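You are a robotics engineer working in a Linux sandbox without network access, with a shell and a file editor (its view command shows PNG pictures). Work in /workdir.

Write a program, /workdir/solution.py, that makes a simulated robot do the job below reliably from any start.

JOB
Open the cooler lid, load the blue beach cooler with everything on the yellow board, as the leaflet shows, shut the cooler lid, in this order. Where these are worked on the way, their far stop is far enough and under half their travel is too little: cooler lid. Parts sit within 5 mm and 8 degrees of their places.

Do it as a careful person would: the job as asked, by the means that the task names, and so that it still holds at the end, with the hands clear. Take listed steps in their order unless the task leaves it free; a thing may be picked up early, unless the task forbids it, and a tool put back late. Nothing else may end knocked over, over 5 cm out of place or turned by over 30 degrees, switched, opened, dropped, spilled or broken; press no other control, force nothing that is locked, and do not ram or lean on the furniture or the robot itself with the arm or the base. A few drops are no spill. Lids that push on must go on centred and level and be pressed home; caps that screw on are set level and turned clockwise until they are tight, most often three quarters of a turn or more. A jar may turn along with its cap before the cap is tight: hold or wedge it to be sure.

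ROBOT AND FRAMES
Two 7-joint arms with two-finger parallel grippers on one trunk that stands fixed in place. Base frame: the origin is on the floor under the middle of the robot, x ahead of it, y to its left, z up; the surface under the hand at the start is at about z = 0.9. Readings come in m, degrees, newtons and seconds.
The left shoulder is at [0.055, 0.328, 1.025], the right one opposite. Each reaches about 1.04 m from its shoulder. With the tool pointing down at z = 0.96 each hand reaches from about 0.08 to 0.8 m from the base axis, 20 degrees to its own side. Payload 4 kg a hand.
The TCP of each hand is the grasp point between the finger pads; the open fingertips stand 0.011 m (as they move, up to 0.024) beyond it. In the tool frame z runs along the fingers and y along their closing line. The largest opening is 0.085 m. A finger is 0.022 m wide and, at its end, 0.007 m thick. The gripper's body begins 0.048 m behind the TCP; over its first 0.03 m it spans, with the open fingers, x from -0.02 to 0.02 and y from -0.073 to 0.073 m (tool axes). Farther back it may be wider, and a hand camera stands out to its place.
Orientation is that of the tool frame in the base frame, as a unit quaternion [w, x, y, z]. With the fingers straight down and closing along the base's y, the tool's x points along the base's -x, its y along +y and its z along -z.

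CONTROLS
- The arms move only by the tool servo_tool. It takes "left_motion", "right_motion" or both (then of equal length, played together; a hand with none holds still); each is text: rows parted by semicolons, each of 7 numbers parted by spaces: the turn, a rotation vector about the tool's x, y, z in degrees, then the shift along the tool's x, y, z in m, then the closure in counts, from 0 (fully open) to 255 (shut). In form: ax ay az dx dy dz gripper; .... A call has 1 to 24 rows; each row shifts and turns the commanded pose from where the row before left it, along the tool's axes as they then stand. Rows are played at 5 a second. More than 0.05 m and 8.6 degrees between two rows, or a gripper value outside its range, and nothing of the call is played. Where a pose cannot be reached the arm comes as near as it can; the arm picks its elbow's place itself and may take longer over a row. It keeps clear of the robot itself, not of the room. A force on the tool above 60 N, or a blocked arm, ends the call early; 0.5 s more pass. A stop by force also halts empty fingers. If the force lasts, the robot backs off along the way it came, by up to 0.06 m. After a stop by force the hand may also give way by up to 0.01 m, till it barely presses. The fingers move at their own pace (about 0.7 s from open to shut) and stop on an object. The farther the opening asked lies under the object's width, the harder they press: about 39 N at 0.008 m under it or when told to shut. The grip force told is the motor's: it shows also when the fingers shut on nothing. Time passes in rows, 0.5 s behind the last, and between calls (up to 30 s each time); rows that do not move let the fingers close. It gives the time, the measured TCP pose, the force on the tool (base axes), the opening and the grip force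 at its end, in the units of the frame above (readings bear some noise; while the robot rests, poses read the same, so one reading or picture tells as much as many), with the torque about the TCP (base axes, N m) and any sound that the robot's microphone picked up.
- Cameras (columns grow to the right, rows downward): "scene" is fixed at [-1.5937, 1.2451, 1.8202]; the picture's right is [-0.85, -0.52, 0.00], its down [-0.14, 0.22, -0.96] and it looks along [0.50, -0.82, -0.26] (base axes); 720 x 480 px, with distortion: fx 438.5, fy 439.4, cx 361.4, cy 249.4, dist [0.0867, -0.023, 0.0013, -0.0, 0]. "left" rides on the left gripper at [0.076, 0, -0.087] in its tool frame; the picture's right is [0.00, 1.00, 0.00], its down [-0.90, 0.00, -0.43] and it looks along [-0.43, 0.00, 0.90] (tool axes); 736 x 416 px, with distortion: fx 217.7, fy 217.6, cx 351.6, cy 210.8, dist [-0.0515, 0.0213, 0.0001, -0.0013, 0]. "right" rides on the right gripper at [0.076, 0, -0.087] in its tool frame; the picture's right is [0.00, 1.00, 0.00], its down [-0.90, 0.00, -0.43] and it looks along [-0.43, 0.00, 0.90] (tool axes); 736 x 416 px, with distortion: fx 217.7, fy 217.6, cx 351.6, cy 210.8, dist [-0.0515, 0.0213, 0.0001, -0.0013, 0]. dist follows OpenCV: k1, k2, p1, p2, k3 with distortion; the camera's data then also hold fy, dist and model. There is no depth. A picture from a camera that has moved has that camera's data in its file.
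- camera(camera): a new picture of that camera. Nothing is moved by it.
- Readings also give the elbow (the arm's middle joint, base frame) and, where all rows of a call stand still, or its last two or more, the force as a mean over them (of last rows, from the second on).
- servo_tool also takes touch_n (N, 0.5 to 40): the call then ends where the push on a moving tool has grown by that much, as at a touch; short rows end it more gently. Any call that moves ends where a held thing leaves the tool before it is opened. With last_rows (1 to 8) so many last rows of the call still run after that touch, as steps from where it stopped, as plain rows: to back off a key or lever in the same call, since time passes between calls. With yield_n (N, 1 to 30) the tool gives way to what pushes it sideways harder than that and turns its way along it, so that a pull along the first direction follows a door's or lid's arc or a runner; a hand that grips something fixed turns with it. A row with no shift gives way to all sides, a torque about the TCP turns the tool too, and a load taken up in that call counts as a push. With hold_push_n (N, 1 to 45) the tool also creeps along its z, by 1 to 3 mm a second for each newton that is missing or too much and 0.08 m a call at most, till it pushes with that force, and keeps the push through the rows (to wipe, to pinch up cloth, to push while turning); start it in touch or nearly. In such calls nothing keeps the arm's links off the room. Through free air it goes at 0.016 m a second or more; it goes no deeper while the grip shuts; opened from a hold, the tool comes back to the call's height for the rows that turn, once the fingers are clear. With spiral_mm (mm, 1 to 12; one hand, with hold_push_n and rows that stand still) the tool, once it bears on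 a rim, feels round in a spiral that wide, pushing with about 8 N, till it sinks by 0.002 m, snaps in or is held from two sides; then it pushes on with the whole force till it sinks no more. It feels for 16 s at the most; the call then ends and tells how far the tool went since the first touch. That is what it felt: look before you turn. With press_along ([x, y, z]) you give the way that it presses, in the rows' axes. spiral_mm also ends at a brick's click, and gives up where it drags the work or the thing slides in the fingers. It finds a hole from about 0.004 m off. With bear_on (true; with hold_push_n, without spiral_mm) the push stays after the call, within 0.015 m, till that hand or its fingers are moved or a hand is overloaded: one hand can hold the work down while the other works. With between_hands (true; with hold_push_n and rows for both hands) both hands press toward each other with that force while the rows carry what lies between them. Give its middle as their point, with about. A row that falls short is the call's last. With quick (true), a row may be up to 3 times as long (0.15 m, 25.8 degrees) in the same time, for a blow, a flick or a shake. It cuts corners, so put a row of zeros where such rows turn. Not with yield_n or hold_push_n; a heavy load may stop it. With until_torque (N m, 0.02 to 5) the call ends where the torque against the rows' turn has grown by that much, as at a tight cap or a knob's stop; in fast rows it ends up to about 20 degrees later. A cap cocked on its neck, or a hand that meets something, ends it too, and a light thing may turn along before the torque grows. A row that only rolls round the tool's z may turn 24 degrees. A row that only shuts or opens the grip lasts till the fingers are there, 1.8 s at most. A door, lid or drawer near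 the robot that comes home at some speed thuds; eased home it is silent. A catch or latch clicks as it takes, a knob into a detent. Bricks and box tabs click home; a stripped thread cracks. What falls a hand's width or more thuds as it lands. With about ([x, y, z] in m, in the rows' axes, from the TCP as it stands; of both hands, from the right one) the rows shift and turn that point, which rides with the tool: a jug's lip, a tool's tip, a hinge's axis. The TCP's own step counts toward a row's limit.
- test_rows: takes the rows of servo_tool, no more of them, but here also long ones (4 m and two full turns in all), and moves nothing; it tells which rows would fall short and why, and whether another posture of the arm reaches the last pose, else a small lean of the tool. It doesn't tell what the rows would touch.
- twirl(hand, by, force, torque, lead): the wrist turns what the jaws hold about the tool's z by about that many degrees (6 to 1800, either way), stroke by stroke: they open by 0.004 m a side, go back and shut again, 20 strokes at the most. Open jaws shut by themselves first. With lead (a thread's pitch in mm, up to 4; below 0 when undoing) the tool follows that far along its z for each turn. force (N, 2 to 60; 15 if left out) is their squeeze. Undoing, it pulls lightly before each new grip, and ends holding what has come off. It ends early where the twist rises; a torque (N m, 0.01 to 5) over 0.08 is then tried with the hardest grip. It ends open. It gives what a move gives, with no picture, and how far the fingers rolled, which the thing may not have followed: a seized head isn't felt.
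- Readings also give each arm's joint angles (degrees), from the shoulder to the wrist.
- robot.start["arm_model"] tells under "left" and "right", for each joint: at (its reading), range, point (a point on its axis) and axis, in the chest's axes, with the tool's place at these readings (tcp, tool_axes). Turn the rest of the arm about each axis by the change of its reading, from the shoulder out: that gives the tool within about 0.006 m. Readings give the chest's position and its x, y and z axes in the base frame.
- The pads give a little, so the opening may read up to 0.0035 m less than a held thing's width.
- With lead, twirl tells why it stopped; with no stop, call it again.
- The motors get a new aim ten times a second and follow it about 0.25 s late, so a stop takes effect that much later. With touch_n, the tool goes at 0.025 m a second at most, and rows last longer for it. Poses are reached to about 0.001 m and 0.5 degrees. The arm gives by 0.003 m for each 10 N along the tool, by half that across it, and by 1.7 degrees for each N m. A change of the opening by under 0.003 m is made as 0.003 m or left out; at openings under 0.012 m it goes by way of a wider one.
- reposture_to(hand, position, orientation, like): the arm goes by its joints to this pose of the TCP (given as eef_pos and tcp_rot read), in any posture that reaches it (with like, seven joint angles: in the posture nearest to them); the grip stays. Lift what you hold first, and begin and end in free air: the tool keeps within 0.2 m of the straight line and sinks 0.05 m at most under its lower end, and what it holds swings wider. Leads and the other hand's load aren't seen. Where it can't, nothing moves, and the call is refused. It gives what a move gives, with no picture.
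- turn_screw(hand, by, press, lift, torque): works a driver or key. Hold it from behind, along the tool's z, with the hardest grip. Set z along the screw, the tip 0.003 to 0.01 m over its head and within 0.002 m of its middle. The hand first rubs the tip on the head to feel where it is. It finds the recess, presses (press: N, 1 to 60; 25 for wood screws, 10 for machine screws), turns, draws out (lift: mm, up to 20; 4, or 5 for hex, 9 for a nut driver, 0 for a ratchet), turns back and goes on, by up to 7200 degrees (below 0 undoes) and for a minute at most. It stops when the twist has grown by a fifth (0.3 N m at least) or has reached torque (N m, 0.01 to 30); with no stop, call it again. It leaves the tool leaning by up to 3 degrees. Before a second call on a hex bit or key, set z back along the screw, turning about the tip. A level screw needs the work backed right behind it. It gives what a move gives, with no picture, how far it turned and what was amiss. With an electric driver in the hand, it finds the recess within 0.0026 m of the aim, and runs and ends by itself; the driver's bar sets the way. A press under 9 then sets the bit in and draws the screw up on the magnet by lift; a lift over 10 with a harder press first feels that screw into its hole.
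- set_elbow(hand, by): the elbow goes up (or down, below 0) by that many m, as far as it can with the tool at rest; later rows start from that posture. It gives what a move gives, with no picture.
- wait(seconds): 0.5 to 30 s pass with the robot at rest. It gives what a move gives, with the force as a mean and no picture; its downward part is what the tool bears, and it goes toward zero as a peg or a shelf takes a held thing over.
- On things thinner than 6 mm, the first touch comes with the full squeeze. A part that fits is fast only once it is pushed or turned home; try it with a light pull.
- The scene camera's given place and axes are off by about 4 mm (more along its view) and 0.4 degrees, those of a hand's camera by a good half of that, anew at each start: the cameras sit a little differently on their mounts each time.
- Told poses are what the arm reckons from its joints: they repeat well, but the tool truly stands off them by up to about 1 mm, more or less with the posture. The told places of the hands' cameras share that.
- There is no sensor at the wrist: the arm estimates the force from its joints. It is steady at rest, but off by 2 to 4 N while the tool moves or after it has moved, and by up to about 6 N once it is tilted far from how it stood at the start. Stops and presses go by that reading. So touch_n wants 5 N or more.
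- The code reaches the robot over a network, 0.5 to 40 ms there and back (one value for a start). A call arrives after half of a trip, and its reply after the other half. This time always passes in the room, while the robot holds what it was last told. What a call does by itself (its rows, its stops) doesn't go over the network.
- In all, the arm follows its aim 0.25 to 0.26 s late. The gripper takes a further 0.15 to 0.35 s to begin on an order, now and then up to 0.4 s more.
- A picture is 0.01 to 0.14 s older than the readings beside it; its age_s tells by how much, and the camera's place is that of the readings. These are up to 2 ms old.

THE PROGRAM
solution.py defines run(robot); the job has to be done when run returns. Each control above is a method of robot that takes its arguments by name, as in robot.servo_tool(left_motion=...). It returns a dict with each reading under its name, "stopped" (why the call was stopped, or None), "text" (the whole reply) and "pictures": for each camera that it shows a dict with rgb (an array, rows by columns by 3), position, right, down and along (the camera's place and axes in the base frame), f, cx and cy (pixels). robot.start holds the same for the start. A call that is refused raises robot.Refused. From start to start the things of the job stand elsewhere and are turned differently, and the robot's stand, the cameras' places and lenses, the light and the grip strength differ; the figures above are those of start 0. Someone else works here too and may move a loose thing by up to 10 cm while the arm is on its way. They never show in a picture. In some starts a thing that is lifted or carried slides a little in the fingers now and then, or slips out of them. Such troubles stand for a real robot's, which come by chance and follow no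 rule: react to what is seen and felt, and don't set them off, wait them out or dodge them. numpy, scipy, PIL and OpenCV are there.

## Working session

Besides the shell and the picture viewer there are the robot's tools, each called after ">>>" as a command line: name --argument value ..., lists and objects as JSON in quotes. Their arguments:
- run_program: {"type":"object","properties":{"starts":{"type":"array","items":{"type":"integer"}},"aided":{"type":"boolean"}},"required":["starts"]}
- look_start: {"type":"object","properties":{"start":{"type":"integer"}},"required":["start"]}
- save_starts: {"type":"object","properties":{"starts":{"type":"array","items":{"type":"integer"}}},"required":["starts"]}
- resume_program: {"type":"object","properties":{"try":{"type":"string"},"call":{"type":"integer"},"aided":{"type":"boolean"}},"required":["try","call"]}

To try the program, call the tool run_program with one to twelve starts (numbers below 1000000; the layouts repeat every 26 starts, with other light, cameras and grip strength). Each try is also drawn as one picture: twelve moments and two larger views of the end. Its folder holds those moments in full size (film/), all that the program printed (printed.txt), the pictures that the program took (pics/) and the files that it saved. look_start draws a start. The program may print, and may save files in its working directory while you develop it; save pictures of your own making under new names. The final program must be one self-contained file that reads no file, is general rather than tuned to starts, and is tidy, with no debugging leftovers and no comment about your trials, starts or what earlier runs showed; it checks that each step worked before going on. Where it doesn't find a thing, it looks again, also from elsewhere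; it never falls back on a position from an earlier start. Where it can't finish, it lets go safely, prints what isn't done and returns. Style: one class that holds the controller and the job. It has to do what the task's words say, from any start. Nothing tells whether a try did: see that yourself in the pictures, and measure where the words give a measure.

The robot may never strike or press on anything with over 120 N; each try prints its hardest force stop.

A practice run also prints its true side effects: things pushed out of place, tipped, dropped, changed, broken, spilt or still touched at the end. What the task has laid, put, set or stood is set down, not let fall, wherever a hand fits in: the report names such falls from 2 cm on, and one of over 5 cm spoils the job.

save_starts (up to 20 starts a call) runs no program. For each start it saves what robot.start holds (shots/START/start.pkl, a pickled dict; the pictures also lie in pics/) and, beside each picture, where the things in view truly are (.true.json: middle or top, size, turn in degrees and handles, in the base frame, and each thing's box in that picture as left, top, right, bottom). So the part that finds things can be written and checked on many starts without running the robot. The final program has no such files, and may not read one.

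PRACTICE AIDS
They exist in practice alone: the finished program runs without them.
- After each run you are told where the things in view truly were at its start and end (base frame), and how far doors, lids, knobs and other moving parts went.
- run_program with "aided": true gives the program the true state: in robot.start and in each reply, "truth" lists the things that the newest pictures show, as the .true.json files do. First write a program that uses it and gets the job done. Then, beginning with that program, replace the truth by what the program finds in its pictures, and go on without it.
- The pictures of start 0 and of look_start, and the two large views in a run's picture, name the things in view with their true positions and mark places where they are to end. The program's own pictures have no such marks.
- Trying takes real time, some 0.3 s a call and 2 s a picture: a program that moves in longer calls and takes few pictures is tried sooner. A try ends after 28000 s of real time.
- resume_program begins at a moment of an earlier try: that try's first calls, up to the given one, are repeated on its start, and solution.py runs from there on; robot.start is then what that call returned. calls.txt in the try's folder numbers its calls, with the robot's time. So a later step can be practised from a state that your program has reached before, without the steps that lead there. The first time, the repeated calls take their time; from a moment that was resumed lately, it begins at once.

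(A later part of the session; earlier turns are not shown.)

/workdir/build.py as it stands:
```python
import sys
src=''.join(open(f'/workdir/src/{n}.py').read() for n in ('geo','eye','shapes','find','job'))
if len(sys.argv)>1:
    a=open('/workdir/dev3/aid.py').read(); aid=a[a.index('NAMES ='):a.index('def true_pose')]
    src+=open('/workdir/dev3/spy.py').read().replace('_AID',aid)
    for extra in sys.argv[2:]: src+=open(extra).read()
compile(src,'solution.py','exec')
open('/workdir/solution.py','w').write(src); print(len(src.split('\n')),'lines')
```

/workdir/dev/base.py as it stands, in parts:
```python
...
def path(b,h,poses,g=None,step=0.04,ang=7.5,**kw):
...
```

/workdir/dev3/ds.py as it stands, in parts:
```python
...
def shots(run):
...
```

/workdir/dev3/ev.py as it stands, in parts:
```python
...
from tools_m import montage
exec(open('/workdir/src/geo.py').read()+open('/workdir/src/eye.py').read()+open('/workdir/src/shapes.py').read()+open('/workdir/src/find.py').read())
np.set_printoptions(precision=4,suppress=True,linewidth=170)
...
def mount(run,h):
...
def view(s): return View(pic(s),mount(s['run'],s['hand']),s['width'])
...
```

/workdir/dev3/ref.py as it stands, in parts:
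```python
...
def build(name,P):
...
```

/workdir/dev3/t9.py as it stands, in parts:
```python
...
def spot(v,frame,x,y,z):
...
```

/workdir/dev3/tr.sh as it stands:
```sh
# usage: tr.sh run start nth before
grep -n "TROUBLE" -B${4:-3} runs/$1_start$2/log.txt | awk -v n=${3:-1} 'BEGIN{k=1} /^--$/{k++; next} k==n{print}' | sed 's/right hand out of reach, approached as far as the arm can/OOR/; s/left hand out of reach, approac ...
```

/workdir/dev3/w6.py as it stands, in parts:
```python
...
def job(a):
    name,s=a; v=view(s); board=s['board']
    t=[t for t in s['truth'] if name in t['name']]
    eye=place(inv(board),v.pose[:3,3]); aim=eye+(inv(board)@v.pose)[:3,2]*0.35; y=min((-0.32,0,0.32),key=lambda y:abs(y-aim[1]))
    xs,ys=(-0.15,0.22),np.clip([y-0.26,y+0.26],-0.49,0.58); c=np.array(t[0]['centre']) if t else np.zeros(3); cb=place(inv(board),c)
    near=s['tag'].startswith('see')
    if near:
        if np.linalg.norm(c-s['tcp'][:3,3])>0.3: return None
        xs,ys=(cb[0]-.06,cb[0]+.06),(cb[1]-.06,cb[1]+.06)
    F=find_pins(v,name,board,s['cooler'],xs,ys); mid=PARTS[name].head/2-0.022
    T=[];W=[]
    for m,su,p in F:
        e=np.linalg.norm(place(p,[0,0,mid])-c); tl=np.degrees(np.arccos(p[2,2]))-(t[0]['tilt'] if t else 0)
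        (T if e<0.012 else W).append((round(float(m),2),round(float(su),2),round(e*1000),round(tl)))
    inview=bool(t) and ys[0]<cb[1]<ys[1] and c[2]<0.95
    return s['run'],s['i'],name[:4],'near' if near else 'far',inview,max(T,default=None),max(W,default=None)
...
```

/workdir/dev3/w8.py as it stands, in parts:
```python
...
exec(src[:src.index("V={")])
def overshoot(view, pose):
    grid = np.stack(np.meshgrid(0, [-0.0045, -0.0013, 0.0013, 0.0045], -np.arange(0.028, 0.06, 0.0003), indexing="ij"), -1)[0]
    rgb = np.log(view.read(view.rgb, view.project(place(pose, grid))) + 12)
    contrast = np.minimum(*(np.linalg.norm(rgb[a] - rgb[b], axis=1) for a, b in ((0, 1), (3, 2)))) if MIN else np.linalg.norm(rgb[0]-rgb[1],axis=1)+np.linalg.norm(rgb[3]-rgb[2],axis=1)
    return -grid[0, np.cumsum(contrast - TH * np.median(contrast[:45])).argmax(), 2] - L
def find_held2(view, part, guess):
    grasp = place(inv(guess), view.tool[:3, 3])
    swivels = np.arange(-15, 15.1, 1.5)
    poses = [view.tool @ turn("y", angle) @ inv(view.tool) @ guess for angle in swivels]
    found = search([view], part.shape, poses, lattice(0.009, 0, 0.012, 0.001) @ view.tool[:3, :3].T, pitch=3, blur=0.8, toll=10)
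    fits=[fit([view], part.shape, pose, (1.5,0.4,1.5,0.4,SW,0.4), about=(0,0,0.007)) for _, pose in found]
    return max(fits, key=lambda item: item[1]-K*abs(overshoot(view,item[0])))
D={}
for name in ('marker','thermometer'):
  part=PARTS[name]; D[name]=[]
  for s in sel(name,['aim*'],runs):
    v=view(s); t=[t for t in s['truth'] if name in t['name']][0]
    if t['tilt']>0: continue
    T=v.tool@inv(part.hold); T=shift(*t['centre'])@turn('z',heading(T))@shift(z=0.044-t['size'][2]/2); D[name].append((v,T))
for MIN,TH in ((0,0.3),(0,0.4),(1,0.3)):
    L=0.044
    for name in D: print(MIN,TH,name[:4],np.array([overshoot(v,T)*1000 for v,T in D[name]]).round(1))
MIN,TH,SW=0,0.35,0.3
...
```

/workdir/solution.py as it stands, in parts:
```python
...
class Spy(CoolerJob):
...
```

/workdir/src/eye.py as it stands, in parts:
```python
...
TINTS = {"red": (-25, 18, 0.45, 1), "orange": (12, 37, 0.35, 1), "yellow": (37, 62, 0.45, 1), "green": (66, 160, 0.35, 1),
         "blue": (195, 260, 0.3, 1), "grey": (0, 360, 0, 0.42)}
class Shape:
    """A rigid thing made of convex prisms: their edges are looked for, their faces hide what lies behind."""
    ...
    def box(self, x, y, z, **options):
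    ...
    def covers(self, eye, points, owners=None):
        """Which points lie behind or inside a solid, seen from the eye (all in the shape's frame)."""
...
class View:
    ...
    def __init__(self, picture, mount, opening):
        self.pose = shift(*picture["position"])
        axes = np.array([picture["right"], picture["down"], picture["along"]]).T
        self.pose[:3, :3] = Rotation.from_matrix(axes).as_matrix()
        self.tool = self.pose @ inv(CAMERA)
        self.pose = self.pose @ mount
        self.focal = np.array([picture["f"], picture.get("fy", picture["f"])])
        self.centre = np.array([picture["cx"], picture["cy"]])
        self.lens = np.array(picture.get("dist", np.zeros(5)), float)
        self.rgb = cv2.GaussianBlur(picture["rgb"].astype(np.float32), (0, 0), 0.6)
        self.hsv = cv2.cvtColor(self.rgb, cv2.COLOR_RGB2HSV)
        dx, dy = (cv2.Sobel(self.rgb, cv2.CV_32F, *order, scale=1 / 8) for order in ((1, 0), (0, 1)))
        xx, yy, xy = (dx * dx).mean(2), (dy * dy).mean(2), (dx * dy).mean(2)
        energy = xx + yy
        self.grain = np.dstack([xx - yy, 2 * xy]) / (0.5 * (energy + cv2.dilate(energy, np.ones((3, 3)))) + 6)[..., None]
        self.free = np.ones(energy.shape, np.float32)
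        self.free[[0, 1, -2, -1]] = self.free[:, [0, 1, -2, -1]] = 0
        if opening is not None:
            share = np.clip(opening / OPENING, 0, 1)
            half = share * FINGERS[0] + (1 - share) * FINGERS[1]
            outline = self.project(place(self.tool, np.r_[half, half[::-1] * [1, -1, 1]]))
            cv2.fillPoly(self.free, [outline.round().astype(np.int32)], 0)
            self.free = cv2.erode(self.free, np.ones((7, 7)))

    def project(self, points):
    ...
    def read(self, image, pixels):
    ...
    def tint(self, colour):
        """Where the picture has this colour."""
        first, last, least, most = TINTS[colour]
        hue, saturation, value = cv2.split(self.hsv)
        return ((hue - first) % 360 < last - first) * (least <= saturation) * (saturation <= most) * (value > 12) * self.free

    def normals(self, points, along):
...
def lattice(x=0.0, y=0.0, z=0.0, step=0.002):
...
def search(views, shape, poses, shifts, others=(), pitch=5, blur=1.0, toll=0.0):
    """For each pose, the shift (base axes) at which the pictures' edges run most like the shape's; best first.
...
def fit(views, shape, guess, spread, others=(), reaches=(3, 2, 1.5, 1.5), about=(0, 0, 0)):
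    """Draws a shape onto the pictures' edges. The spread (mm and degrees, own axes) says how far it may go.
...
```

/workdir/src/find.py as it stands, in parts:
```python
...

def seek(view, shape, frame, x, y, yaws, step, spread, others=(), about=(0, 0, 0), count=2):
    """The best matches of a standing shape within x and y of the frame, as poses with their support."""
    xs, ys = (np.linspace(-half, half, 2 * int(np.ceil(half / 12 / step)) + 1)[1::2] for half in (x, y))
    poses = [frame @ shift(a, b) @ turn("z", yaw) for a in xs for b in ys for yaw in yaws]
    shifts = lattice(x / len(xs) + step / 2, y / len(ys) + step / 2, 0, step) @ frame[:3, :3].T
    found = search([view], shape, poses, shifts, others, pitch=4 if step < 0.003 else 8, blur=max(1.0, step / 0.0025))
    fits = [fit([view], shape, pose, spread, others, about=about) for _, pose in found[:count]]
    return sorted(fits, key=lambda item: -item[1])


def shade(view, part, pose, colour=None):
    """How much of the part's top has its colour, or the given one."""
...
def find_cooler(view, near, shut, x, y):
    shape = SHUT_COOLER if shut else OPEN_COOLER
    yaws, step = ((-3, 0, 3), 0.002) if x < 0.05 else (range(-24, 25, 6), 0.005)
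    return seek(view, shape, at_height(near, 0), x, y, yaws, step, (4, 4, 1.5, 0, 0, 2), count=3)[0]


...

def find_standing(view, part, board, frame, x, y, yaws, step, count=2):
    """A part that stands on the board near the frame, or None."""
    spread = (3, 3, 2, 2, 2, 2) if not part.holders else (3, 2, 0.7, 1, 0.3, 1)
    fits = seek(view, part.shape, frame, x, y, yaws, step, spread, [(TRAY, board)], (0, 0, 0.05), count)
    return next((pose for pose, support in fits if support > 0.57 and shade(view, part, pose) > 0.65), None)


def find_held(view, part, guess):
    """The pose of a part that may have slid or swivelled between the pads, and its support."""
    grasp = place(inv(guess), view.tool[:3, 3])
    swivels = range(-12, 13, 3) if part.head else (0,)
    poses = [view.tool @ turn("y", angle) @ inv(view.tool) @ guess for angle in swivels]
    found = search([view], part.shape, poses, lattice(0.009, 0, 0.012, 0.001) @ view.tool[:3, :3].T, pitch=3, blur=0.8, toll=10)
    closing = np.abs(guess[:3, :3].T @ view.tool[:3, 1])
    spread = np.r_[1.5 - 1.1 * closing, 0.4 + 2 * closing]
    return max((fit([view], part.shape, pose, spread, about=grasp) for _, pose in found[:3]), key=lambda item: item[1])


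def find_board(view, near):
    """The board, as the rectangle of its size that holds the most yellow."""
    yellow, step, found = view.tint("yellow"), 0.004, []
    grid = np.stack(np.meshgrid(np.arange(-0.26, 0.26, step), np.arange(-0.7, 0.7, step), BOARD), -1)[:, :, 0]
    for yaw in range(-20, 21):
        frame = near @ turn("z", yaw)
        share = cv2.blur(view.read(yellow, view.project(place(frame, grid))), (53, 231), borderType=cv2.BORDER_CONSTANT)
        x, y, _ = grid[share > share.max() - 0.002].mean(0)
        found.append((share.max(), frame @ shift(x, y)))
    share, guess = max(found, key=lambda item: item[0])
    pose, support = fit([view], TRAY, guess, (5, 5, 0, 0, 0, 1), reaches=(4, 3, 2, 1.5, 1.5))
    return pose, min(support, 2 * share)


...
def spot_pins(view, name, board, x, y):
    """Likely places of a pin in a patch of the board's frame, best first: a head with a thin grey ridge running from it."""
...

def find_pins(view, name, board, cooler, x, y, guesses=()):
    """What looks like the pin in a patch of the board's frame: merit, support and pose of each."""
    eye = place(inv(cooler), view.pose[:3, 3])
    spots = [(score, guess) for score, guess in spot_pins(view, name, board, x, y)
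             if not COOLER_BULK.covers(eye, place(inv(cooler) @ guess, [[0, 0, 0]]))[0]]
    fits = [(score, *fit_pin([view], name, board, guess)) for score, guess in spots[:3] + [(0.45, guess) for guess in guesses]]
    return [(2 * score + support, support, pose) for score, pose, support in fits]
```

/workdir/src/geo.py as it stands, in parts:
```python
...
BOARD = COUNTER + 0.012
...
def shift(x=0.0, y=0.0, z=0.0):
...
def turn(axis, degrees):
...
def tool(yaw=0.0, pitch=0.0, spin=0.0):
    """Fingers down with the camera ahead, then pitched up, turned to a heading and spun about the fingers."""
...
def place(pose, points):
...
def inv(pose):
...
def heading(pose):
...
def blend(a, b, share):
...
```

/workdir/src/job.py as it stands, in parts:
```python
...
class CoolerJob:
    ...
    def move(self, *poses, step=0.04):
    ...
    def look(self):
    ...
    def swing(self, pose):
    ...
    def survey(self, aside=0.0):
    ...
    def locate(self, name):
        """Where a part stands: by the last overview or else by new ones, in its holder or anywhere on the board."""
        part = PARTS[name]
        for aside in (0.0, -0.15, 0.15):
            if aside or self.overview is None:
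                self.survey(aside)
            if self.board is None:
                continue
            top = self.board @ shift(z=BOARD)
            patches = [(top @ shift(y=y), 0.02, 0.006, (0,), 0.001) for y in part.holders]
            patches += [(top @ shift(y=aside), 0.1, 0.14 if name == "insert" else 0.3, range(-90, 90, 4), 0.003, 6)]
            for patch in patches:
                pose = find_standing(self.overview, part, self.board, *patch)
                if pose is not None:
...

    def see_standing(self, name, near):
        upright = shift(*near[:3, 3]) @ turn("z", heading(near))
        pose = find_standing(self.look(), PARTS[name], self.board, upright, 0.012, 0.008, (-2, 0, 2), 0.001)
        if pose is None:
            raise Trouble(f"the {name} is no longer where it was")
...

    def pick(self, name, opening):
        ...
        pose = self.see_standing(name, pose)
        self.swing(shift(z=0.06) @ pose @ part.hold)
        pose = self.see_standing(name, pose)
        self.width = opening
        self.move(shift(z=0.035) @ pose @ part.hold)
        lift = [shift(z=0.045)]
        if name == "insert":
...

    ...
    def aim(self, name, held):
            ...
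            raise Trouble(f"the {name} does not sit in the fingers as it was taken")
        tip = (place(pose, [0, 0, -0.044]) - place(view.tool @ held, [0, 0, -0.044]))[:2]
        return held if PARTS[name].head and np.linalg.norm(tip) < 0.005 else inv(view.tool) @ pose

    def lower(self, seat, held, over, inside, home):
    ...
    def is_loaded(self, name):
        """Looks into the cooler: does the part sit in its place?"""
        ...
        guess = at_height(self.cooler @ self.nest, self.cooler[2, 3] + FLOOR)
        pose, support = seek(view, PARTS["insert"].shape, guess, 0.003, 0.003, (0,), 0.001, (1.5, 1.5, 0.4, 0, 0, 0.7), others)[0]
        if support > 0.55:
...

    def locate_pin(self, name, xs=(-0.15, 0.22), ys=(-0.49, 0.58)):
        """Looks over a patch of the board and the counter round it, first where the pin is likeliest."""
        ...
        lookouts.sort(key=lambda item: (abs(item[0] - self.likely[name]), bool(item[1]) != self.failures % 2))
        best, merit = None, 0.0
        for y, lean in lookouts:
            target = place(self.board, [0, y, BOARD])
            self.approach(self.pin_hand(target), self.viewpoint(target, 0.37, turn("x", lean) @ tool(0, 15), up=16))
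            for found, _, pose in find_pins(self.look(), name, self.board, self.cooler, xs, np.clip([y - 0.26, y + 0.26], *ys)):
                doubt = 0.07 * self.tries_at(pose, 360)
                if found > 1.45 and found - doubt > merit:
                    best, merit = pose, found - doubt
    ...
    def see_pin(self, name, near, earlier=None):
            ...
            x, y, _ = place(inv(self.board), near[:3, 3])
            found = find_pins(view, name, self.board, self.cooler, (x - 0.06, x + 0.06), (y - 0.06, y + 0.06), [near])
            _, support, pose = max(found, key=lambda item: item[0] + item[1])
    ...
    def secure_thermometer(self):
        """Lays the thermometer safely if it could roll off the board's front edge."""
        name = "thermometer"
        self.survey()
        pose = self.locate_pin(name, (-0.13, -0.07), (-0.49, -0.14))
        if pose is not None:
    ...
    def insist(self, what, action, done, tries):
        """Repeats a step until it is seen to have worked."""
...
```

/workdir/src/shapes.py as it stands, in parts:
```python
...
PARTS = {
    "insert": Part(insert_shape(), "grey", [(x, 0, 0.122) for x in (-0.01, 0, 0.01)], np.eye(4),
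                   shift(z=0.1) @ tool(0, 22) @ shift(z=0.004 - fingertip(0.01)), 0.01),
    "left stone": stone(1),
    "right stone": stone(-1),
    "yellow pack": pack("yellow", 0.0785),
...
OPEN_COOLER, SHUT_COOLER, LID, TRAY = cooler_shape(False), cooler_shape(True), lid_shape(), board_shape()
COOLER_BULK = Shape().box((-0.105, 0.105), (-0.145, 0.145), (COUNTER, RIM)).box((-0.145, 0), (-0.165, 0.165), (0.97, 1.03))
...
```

```bash
cd /workdir && python3 - <<'E'
def sub(f,a,b):
    s=open(f).read(); assert s.count(a)==1,(f,a,s.count(a)); open(f,'w').write(s.replace(a,b))
F='src/find.py';J='src/job.py'
s=open(F).read(); a=s.index('def find_held('); b=s.index('def find_board(')
s=s[:a]+'''def overshoot(view, pose):
    """How much longer a pin's stem looks in the picture than it should at this pose."""
    grid = np.stack(np.meshgrid(0, [-0.0045, -0.0013, 0.0013, 0.0045], -np.arange(0.028, 0.06, 0.0003), indexing="ij"), -1)[0]
    rgb = np.log(view.read(view.rgb, view.project(place(pose, grid))) + 12)
    contrast = np.linalg.norm(rgb[::2] - rgb[1::2], axis=2).sum(0)
    return -grid[0, np.cumsum(contrast - 0.4 * np.median(contrast[:45])).argmax(), 2] - 0.0454


def find_held(view, part, guess):
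    """The pose of a part that may have slid or swivelled between the pads, and its support."""
    swivels = np.arange(-15, 16, 1.5) if part.head else (0,)
    poses = [view.tool @ turn("y", angle) @ inv(view.tool) @ guess for angle in swivels]
    found = search([view], part.shape, poses, lattice(0.009, 0, 0.012, 0.001) @ view.tool[:3, :3].T, pitch=3, blur=0.8, toll=10)
    if part.head:
        fits = [fit([view], part.shape, pose, (1.5, 0.4, 1.5, 0.4, 0.05, 0.4), about=(0, 0, 0.007)) for _, pose in found]
        return max(fits, key=lambda item: item[1] - 100 * abs(overshoot(view, item[0])))
    closing = np.abs(guess[:3, :3].T @ view.tool[:3, 1])
    spread = np.r_[1.5 - 1.1 * closing, 0.4 + 2 * closing]
    return fit([view], part.shape, found[0][1], spread, about=place(inv(guess), view.tool[:3, 3]))


'''+s[b:]
open(F,'w').write(s)
sub(F,'''def seek(view, shape, frame, x, y, yaws, step, spread, others=(), about=(0, 0, 0), count=2):
    """The best matches of a standing shape within x and y of the frame, as poses with their support."""''','''def turns(axis, angles):
    return [turn(axis, angle) for angle in angles]


def seek(view, shape, frame, x, y, attitudes, step, spread, others=(), about=(0, 0, 0), count=2):
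    """The best matches of a shape within x and y of a level frame, as poses with their support."""''')
sub(F,'''@ turn("z", yaw) for a in xs for b in ys for yaw in yaws]''','''@ attitude for a in xs for b in ys for attitude in attitudes]''')
sub(F,'''x, y, yaws, step, (4, 4, 1.5, 0, 0, 2), count=3)[0]''','''x, y, turns("z", yaws), step, (4, 4, 1.5, 0, 0, 2), count=3)[0]''')
sub(F,'''def find_standing(view, part, board, frame, x, y, yaws, step, count=2):
    """A part that stands on the board near the frame, or None."""
    spread = (3, 3, 2, 2, 2, 2) if not part.holders else (3, 2, 0.7, 1, 0.3, 1)
    fits = seek(view, part.shape, frame, x, y, yaws, step, spread, [(TRAY, board)], (0, 0, 0.05), count)''',
'''def find_standing(view, part, board, frame, x, y, attitudes, step, count=2):
    """A part that stands or leans on the board near the frame, or None."""
    spread = (3, 2, 0.7, 1, 0.3, 1) if part.holders and attitudes[0][2, 2] > 0.999 else (3, 3, 2, 2, 2, 2)
    fits = seek(view, part.shape, frame, x, y, attitudes, step, spread, [(TRAY, board)], (0, 0, 0.05), count)''')
sub(F,'''def find_pins(view, name, board, cooler, x, y, guesses=()):
    """What looks like the pin in a patch of the board's frame: merit, support and pose of each."""
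    eye = place(inv(cooler), view.pose[:3, 3])
    spots = [(score, guess) for score, guess in spot_pins(view, name, board, x, y)
             if not COOLER_BULK.covers(eye, place(inv(cooler) @ guess, [[0, 0, 0]]))[0]]
''','''def find_pins(view, name, board, others, x, y, guesses=()):
    """What looks like the pin in a patch of the board's frame, clear of the other things: merit, support and pose of each."""
    spots = spot_pins(view, name, board, x, y)
    for other, where in others:
        eye = place(inv(where), view.pose[:3, 3])
        spots = [spot for spot in spots if not other.covers(eye, place(inv(where) @ spot[1], [[0, 0, 0]]))[0]]
''')
sub('src/shapes.py','HINGE =','INSERT_BULK = Shape().box((-0.088, 0.088), (-0.128, 0.128), (0, 0.058))\nHINGE =')
sub(J,'''(0,), 0.001) for y in part.holders]
            patches += [(top @ shift(y=aside), 0.1, 0.14 if name == "insert" else 0.3, range(-90, 90, 4), 0.003, 6)]
''','''[np.eye(4)], 0.001) for y in part.holders]
            patches += [(top @ shift(y=aside), 0.1, 0.3 if part.holders else 0.14, turns("z", range(-90, 90, 4)), 0.003, 6)]
            if part.holders:
                patches += [(top @ shift(0, np.sign(aside) * 0.24, 0.004), 0.04, 0.16, turns("x", range(-44, 45, 4)), 0.002, 8)]
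''')
sub(J,'''        upright = shift(*near[:3, 3]) @ turn("z", heading(near))
        pose = find_standing(self.look(), PARTS[name], self.board, upright, 0.012, 0.008, (-2, 0, 2), 0.001)
''','''        upright, attitudes = shift(*near[:3, 3]) @ turn("z", heading(near)), turns("z", (-2, 0, 2))
        if PARTS[name].holders and near[2, 2] < 0.996:
            attitudes = [inv(upright) @ near @ lean for lean in turns("x", (-4, 0, 4))]
        pose = find_standing(self.look(), PARTS[name], self.board, upright, 0.012, 0.008, attitudes, 0.001)
''')
sub(J,'''guess, 0.003, 0.003, (0,), 0.001,''','''guess, 0.003, 0.003, [np.eye(4)], 0.001,''')
sub(J,'''        self.swing(shift(z=0.06) @ pose @ part.hold)''','''        self.swing(pose @ shift(z=0.06) @ part.hold)''')
sub(J,'''        self.move(shift(z=0.035) @ pose @ part.hold)
        lift = [shift(z=0.045)]''','''        self.move(pose @ shift(z=0.035) @ part.hold)
        lift = [shift(*0.045 * pose[:3, 2])]''')
sub(J,'''        tip = (place(pose, [0, 0, -0.044]) - place(view.tool @ held, [0, 0, -0.044]))[:2]
        return held if PARTS[name].head and np.linalg.norm(tip) < 0.005 else inv(view.tool) @ pose
''','''        seen = inv(view.tool) @ pose
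        if PARTS[name].head and abs(place(inv(held) @ seen, [0, 0, -0.044])[0]) < 0.004:
            return blend(held, seen, 0.5)
        return seen
''')
sub(J,'''    def locate_pin(self, name, xs=(-0.15, 0.22), ys=(-0.49, 0.58)):''','''    def locate_pin(self, name, xs=(-0.15, 0.22), ys=(-0.49, 0.58), others=()):''')
sub(J,'''        best, merit = None, 0.0
''','''        best, merit, others = None, 0.0, [(COOLER_BULK, self.cooler), *others]
''')
sub(J,'''            for found, _, pose in find_pins(self.look(), name, self.board, self.cooler, xs,''','''            for found, support, pose in find_pins(self.look(), name, self.board, others, xs,''')
sub(J,"if found > 1.45 and found - doubt > merit:","if found > 1.45 and support > 0.42 and found - doubt > merit:")
sub(J,"found = find_pins(view, name, self.board, self.cooler, (x","found = find_pins(view, name, self.board, [], (x")
sub(J,'''        name = "thermometer"
        self.survey()
        pose = self.locate_pin(name, (-0.13, -0.07), (-0.49, -0.14))''','''        name, insert = "thermometer", self.locate("insert")
        pose = self.locate_pin(name, (-0.13, -0.07), (-0.49, -0.14), [(INSERT_BULK, insert)])''')
E
sed -i "s/find_pins(v,name,board,s\['cooler'\]/find_pins(v,name,board,[(COOLER_BULK,s['cooler'])]/" dev3/w6.py
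cat > dev3/w11.py <<'E'
exec(open('/workdir/dev3/ev.py').read())
run='026_start21'; S=shots(run); part=PARTS['blue pack']
for i in (35,36,37):
    s=S[i]; s['run']=run; v=view(s); top=s['board']@shift(z=BOARD); t0=time.process_time()
    for y in (0.24,-0.24):
        F=seek(v,part.shape,top@shift(0,y,0.004),0.04,0.16,turns('x',range(-44,45,4)),0.002,(3,3,2,2,2,2),[(TRAY,s['board'])],(0,0,0.05),8)
        print(i,y,[(place(p,[0,0,0.053]).round(3).tolist(),round(np.degrees(np.arcsin(-p[1,2]))),round(float(su),2),round(float(shade(v,part,p)),2)) for p,su in F[:4]],round(time.process_time()-t0,1))
E
python3 dev3/w11.py
```

```text
35 0.24 [([0.375, 0.21, 0.957], -41, 0.84, 0.02), ([0.375, 0.21, 0.957], -41, 0.84, 0.02), ([0.376, 0.2, 0.965], -21, 0.76, 0.98), ([0.376, 0.2, 0.964], -22, 0.76, 0.98)] 0.7
35 -0.24 [([0.398, -0.438, 0.969], 4, 0.74, 0.0), ([0.398, -0.438, 0.969], 4, 0.74, 0.0), ([0.398, -0.439, 0.969], 3, 0.74, 0.0), ([0.398, -0.439, 0.969], 3, 0.74, 0.0)] 1.4
36 0.24 [([0.375, 0.208, 0.961], -32, 0.86, 0.14), ([0.375, 0.208, 0.961], -32, 0.86, 0.14), ([0.376, 0.201, 0.964], -26, 0.79, 0.92), ([0.376, 0.201, 0.964], -26, 0.79, 0.92)] 0.6
36 -0.24 [([0.398, -0.44, 0.968], 4, 0.77, 0.0), ([0.398, -0.44, 0.968], 4, 0.77, 0.0), ([0.398, -0.44, 0.968], 4, 0.77, 0.0), ([0.398, -0.44, 0.968], 4, 0.77, 0.0)] 1.3
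37 0.24 [([0.376, 0.201, 0.964], -24, 0.76, 1.0), ([0.376, 0.201, 0.964], -24, 0.76, 1.0), ([0.376, 0.2, 0.962], -32, 0.75, 1.0), ([0.376, 0.2, 0.962], -32, 0.75, 1.0)] 0.8
37 -0.24 [([0.399, -0.438, 0.969], 3, 0.71, 0.0), ([0.399, -0.438, 0.969], 3, 0.69, 0.0), ([0.399, -0.442, 0.968], -3, 0.69, 0.0), ([0.399, -0.439, 0.969], 2, 0.68, 0.0)] 1.4
```

```bash
cd /workdir && python3 - <<'E'
def sub(f,a,b):
    s=open(f).read(); assert s.count(a)==1,(f,a,s.count(a)); open(f,'w').write(s.replace(a,b))
F='src/find.py';J='src/job.py'
sub(F,'''others=(), about=(0, 0, 0), count=2):
    """The best matches of a shape within''','''others=(), about=(0, 0, 0), count=2, keep=None):
    """The best matches of a shape within''')
sub(F,'''    fits = [fit([view], shape, pose, spread, others, about=about) for _, pose in found[:count]]
''','''    kept = [pose for _, pose in found if keep is None or keep(pose)]
    fits = [fit([view], shape, pose, spread, others, about=about) for pose in kept[:count]]
''')
sub(F,'''(0, 0, 0.05), count)
''','''(0, 0, 0.05), count,
                lambda pose: shade(view, part, pose) > 0.5)
''')
sub('src/eye.py','''        first, last, least, most = TINTS[colour]
        hue, saturation, value = cv2.split(self.hsv)
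        return ((hue - first) % 360 < last - first) * (least <= saturation) * (saturation <= most) * (value > 12) * self.free
''','''        if colour not in self.tints:
            first, last, least, most = TINTS[colour]
            hue, saturation, value = cv2.split(self.hsv)
            inside = ((hue - first) % 360 < last - first) & (least <= saturation) & (saturation <= most) & (value > 12)
            self.tints[colour] = inside * self.free
        return self.tints[colour]
''')
sub('src/eye.py','''        self.hsv = cv2.cvtColor(self.rgb, cv2.COLOR_RGB2HSV)
''','''        self.hsv, self.tints = cv2.cvtColor(self.rgb, cv2.COLOR_RGB2HSV), {}
''')
E
cat > dev3/res.py <<'E'
# usage: res.py RUN SHOT [extra.py] : builds solution.py to go on from that look; prints the call number
exec(open('/workdir/dev3/ev.py').read())
import subprocess,re
run,i=sys.argv[1],int(sys.argv[2]); s=shots(run)[i]; st=run.split('start')[1]
M={h:mount(run,h).tolist() for h in ('left','right')}
call=int(os.path.basename(s['file']).split('_')[0]); 
code=f'''
_mounts = {M}
def run(robot):
    global camera_mount
    real = camera_mount; order = iter(("left", "right")); robot.start["pictures"] = dict(left=0, right=0)
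    camera_mount = lambda p: (np.array(_mounts[next(order)]), 1.0)
    j = Spy(robot); camera_mount = real
    j.state = robot.wait(seconds=0.5); j.hand = {s['hand']!r}
    j.cooler, j.board, j.nest = (np.array(a) for a in {[s[k].tolist() for k in ('cooler','board','nest')]})
    j.loaded = {s['loaded']}
    try:
        if "practice" in globals(): practice(j)
        else:
            for name, part in PARTS.items():
                if name in j.loaded: continue
                load = j.load_pin if part.head else getattr(j, "load_" + name.split()[-1])
                print(name, j.insist(name, lambda: load(name), lambda: j.is_loaded(name), 3)); j.loaded.append(name); break
    except Exception as e: print("CRASH", j.state["time_s"], repr(e)[:200], [(f.name, f.lineno) for f in traceback.extract_tb(e.__traceback__)])
    pickle.dump(j.shots, open("shots.pkl", "wb"))
'''
open('/workdir/dev3/_res.py','w').write(code)
subprocess.run(['python3','/workdir/build.py','spy','/workdir/dev3/_res.py']+sys.argv[3:])
print(s['file'],s['time'],s['tag'])
for l in open(f'/workdir/runs/{run}/calls.txt'):
    if 'camera' in l and f"{s['time']:.1f}" in l: print(l[:100])
E
python3 dev3/res.py 026_start21 34; sed -n 140,150p runs/026_start21/calls.txt | cut -c1-100
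```

```text
1321 lines
/workdir/runs/026_start21/pics/176_right.png 255.8 look_inside<is_loaded
146 255.8 s camera

140 247.2 s servo_tool
141 249.0 s servo_tool
142 249.7 s servo_tool
143 250.8 s servo_tool
144 252.6 s servo_tool
145 255.8 s servo_tool
146 255.8 s camera
147 258.4 s servo_tool
148 258.4 s camera
149 261.9 s servo_tool
150 261.9 s camera
```

>>> resume_program --try "026_start21" --call 146 --aided true

```text
start 21: the program ran to its end; ended at 345 s after 44 calls; force stops 0; side effects: none; picture: runs/027_start21/film.png
truly, at the start (base frame, m): cooler lid middle [0.653, -0.205, 1.078], turned to -0.0 degrees (shut 0.0, open 108.0); cooler insert middle [0.412, -0.137, 0.967], turned -179.0 degrees; warming stone middle [0.382, 0.07, 0.965], turned -88.0 degrees; warming stone middle [0.394, -0.29, 0.965], turned -88.0 degrees; yellow tortilla pack middle [0.396, -0.365, 0.965], turned -88.0 degrees; blue tortilla pack middle [0.378, 0.225, 0.965], turned -88.0 degrees; red tortilla pack middle [0.398, -0.445, 0.965], turned -88.0 degrees; green tortilla pack middle [0.38, 0.145, 0.965], turned -88.0 degrees; dial thermometer middle [0.324, -0.521, 0.928], turned 141.0 degrees; table marker middle [0.476, -0.006, 0.918], turned 158.0 degrees; cooler handle middle [0.557, -0.205, 1.0], turned to 112.0 degrees (shut 112.0, open 0.0); dial middle [0.59, 0.34, 0.948], turned to 0.0 degrees (shut 0.0, open 355.0); kitchen timer middle [0.59, 0.34, 0.917], turned -100.0 degrees; yellow parts board middle [0.388, -0.11, 0.922], turned -88.0 degrees; beach cooler middle [0.655, -0.205, 0.982], turned -90.0 degrees; middle drawer middle [0.419, -0.318, 0.754], slid to 0.0 (shut 0.0, open 0.38)
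truly, at the end (base frame, m): cooler lid middle [0.809, -0.203, 1.166], turned to 108.0 degrees (shut 0.0, open 108.0); cooler insert middle [0.657, -0.203, 0.979], turned 90.0 degrees; warming stone middle [0.657, -0.094, 0.991], turned -90.0 degrees; warming stone middle [0.657, -0.312, 0.991], turned -90.0 degrees; yellow tortilla pack middle [0.656, -0.124, 0.991], turned -90.0 degrees; blue tortilla pack middle [0.377, 0.201, 0.965], turned -88.0 degrees; red tortilla pack middle [0.398, -0.445, 0.965], turned -88.0 degrees; green tortilla pack middle [0.38, 0.145, 0.965], turned -88.0 degrees; dial thermometer middle [0.325, -0.523, 0.928], turned 141.0 degrees; table marker middle [0.476, -0.006, 0.918], turned 158.0 degrees; cooler handle middle [0.559, -0.203, 1.0], turned to 112.0 degrees (shut 112.0, open 0.0); yellow parts board middle [0.388, -0.11, 0.922], turned -88.0 degrees; beach cooler middle [0.657, -0.203, 0.982], turned -90.0 degrees
truly, parts that move: cooler lid turns from 0 (shut) to 108 (open) degrees: -0 at the start, -0 to 108 on the way, 108 at the end; cooler handle turns from 112 (shut) to 0 (open) degrees: 112 at the start, 112 to 112 on the way, 112 at the end; dial turns from 0 (shut) to 355 (open) degrees: 0 at the start, 0 to 0 on the way, 0 at the end; middle drawer slides from 0 (shut) to 380 (open) mm: 0 at the start, 0 to 0 on the way, 0 at the end; press lever turns from 0 (shut) to 183 (open) degrees: 183 at the start, 183 to 183 on the way, 183 at the end; left drawer slides from 0 (shut) to 380 (open) mm: 0 at the start, 0 to 0 on the way, 0 at the end
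blue pack: the right hand did not get where it was sent
   at 274 shot 3 load_pack>pick>swing>move
blue pack: the right hand did not get where it was sent
   at 304 shot 8 load_pack>pick>swing>move
blue pack: the right hand did not get where it was sent
   at 335 shot 13 load_pack>pick>swing>move
blue pack False
```

```bash
cd /workdir && bash dev3/tr.sh 027 21 1 6
```

```text
6- 268.2 move travel r [0.332 0.038 1.22 ] e [-0.2  0.7 -0.4] F [-2.4, 1.8, -0.4] w 0.0853 J [ 31  20 -58  63  40 101 -76] 
7- 268.2   LOOK 2 blue pack survey<locate
8- 272.1 move travel r [0.297 0.16  1.124] e [ 1.  -0.6  0.8] F [-1.5, 1.6, -1.0] w 0.0853 J [ 36  25 -58  78  42  74 -98] 
9- 272.1   LOOK 3 blue pack see_standing<see_standing
10- 272.1      standing blue pack [0.377, 0.201, 0.965] -88.0 25 err [-0.5  1.3 -3. ] -1
11- 274.3 move swing r [0.35  0.245 1.063] e [ -7.9 -13.7   8.4] F [-2.5, 0.0, 0.6] w 0.0853 J [ 75  61 -22  10  51 118 -60]  OOR: row 6 (row 6: joint 6 at its end (1 is at the shoulder); short by 0.018 m and 6.0
12: 274.3 TROUBLE the right hand did not get where it was sent ['load_pack', 'pick', 'swing', 'move']
```

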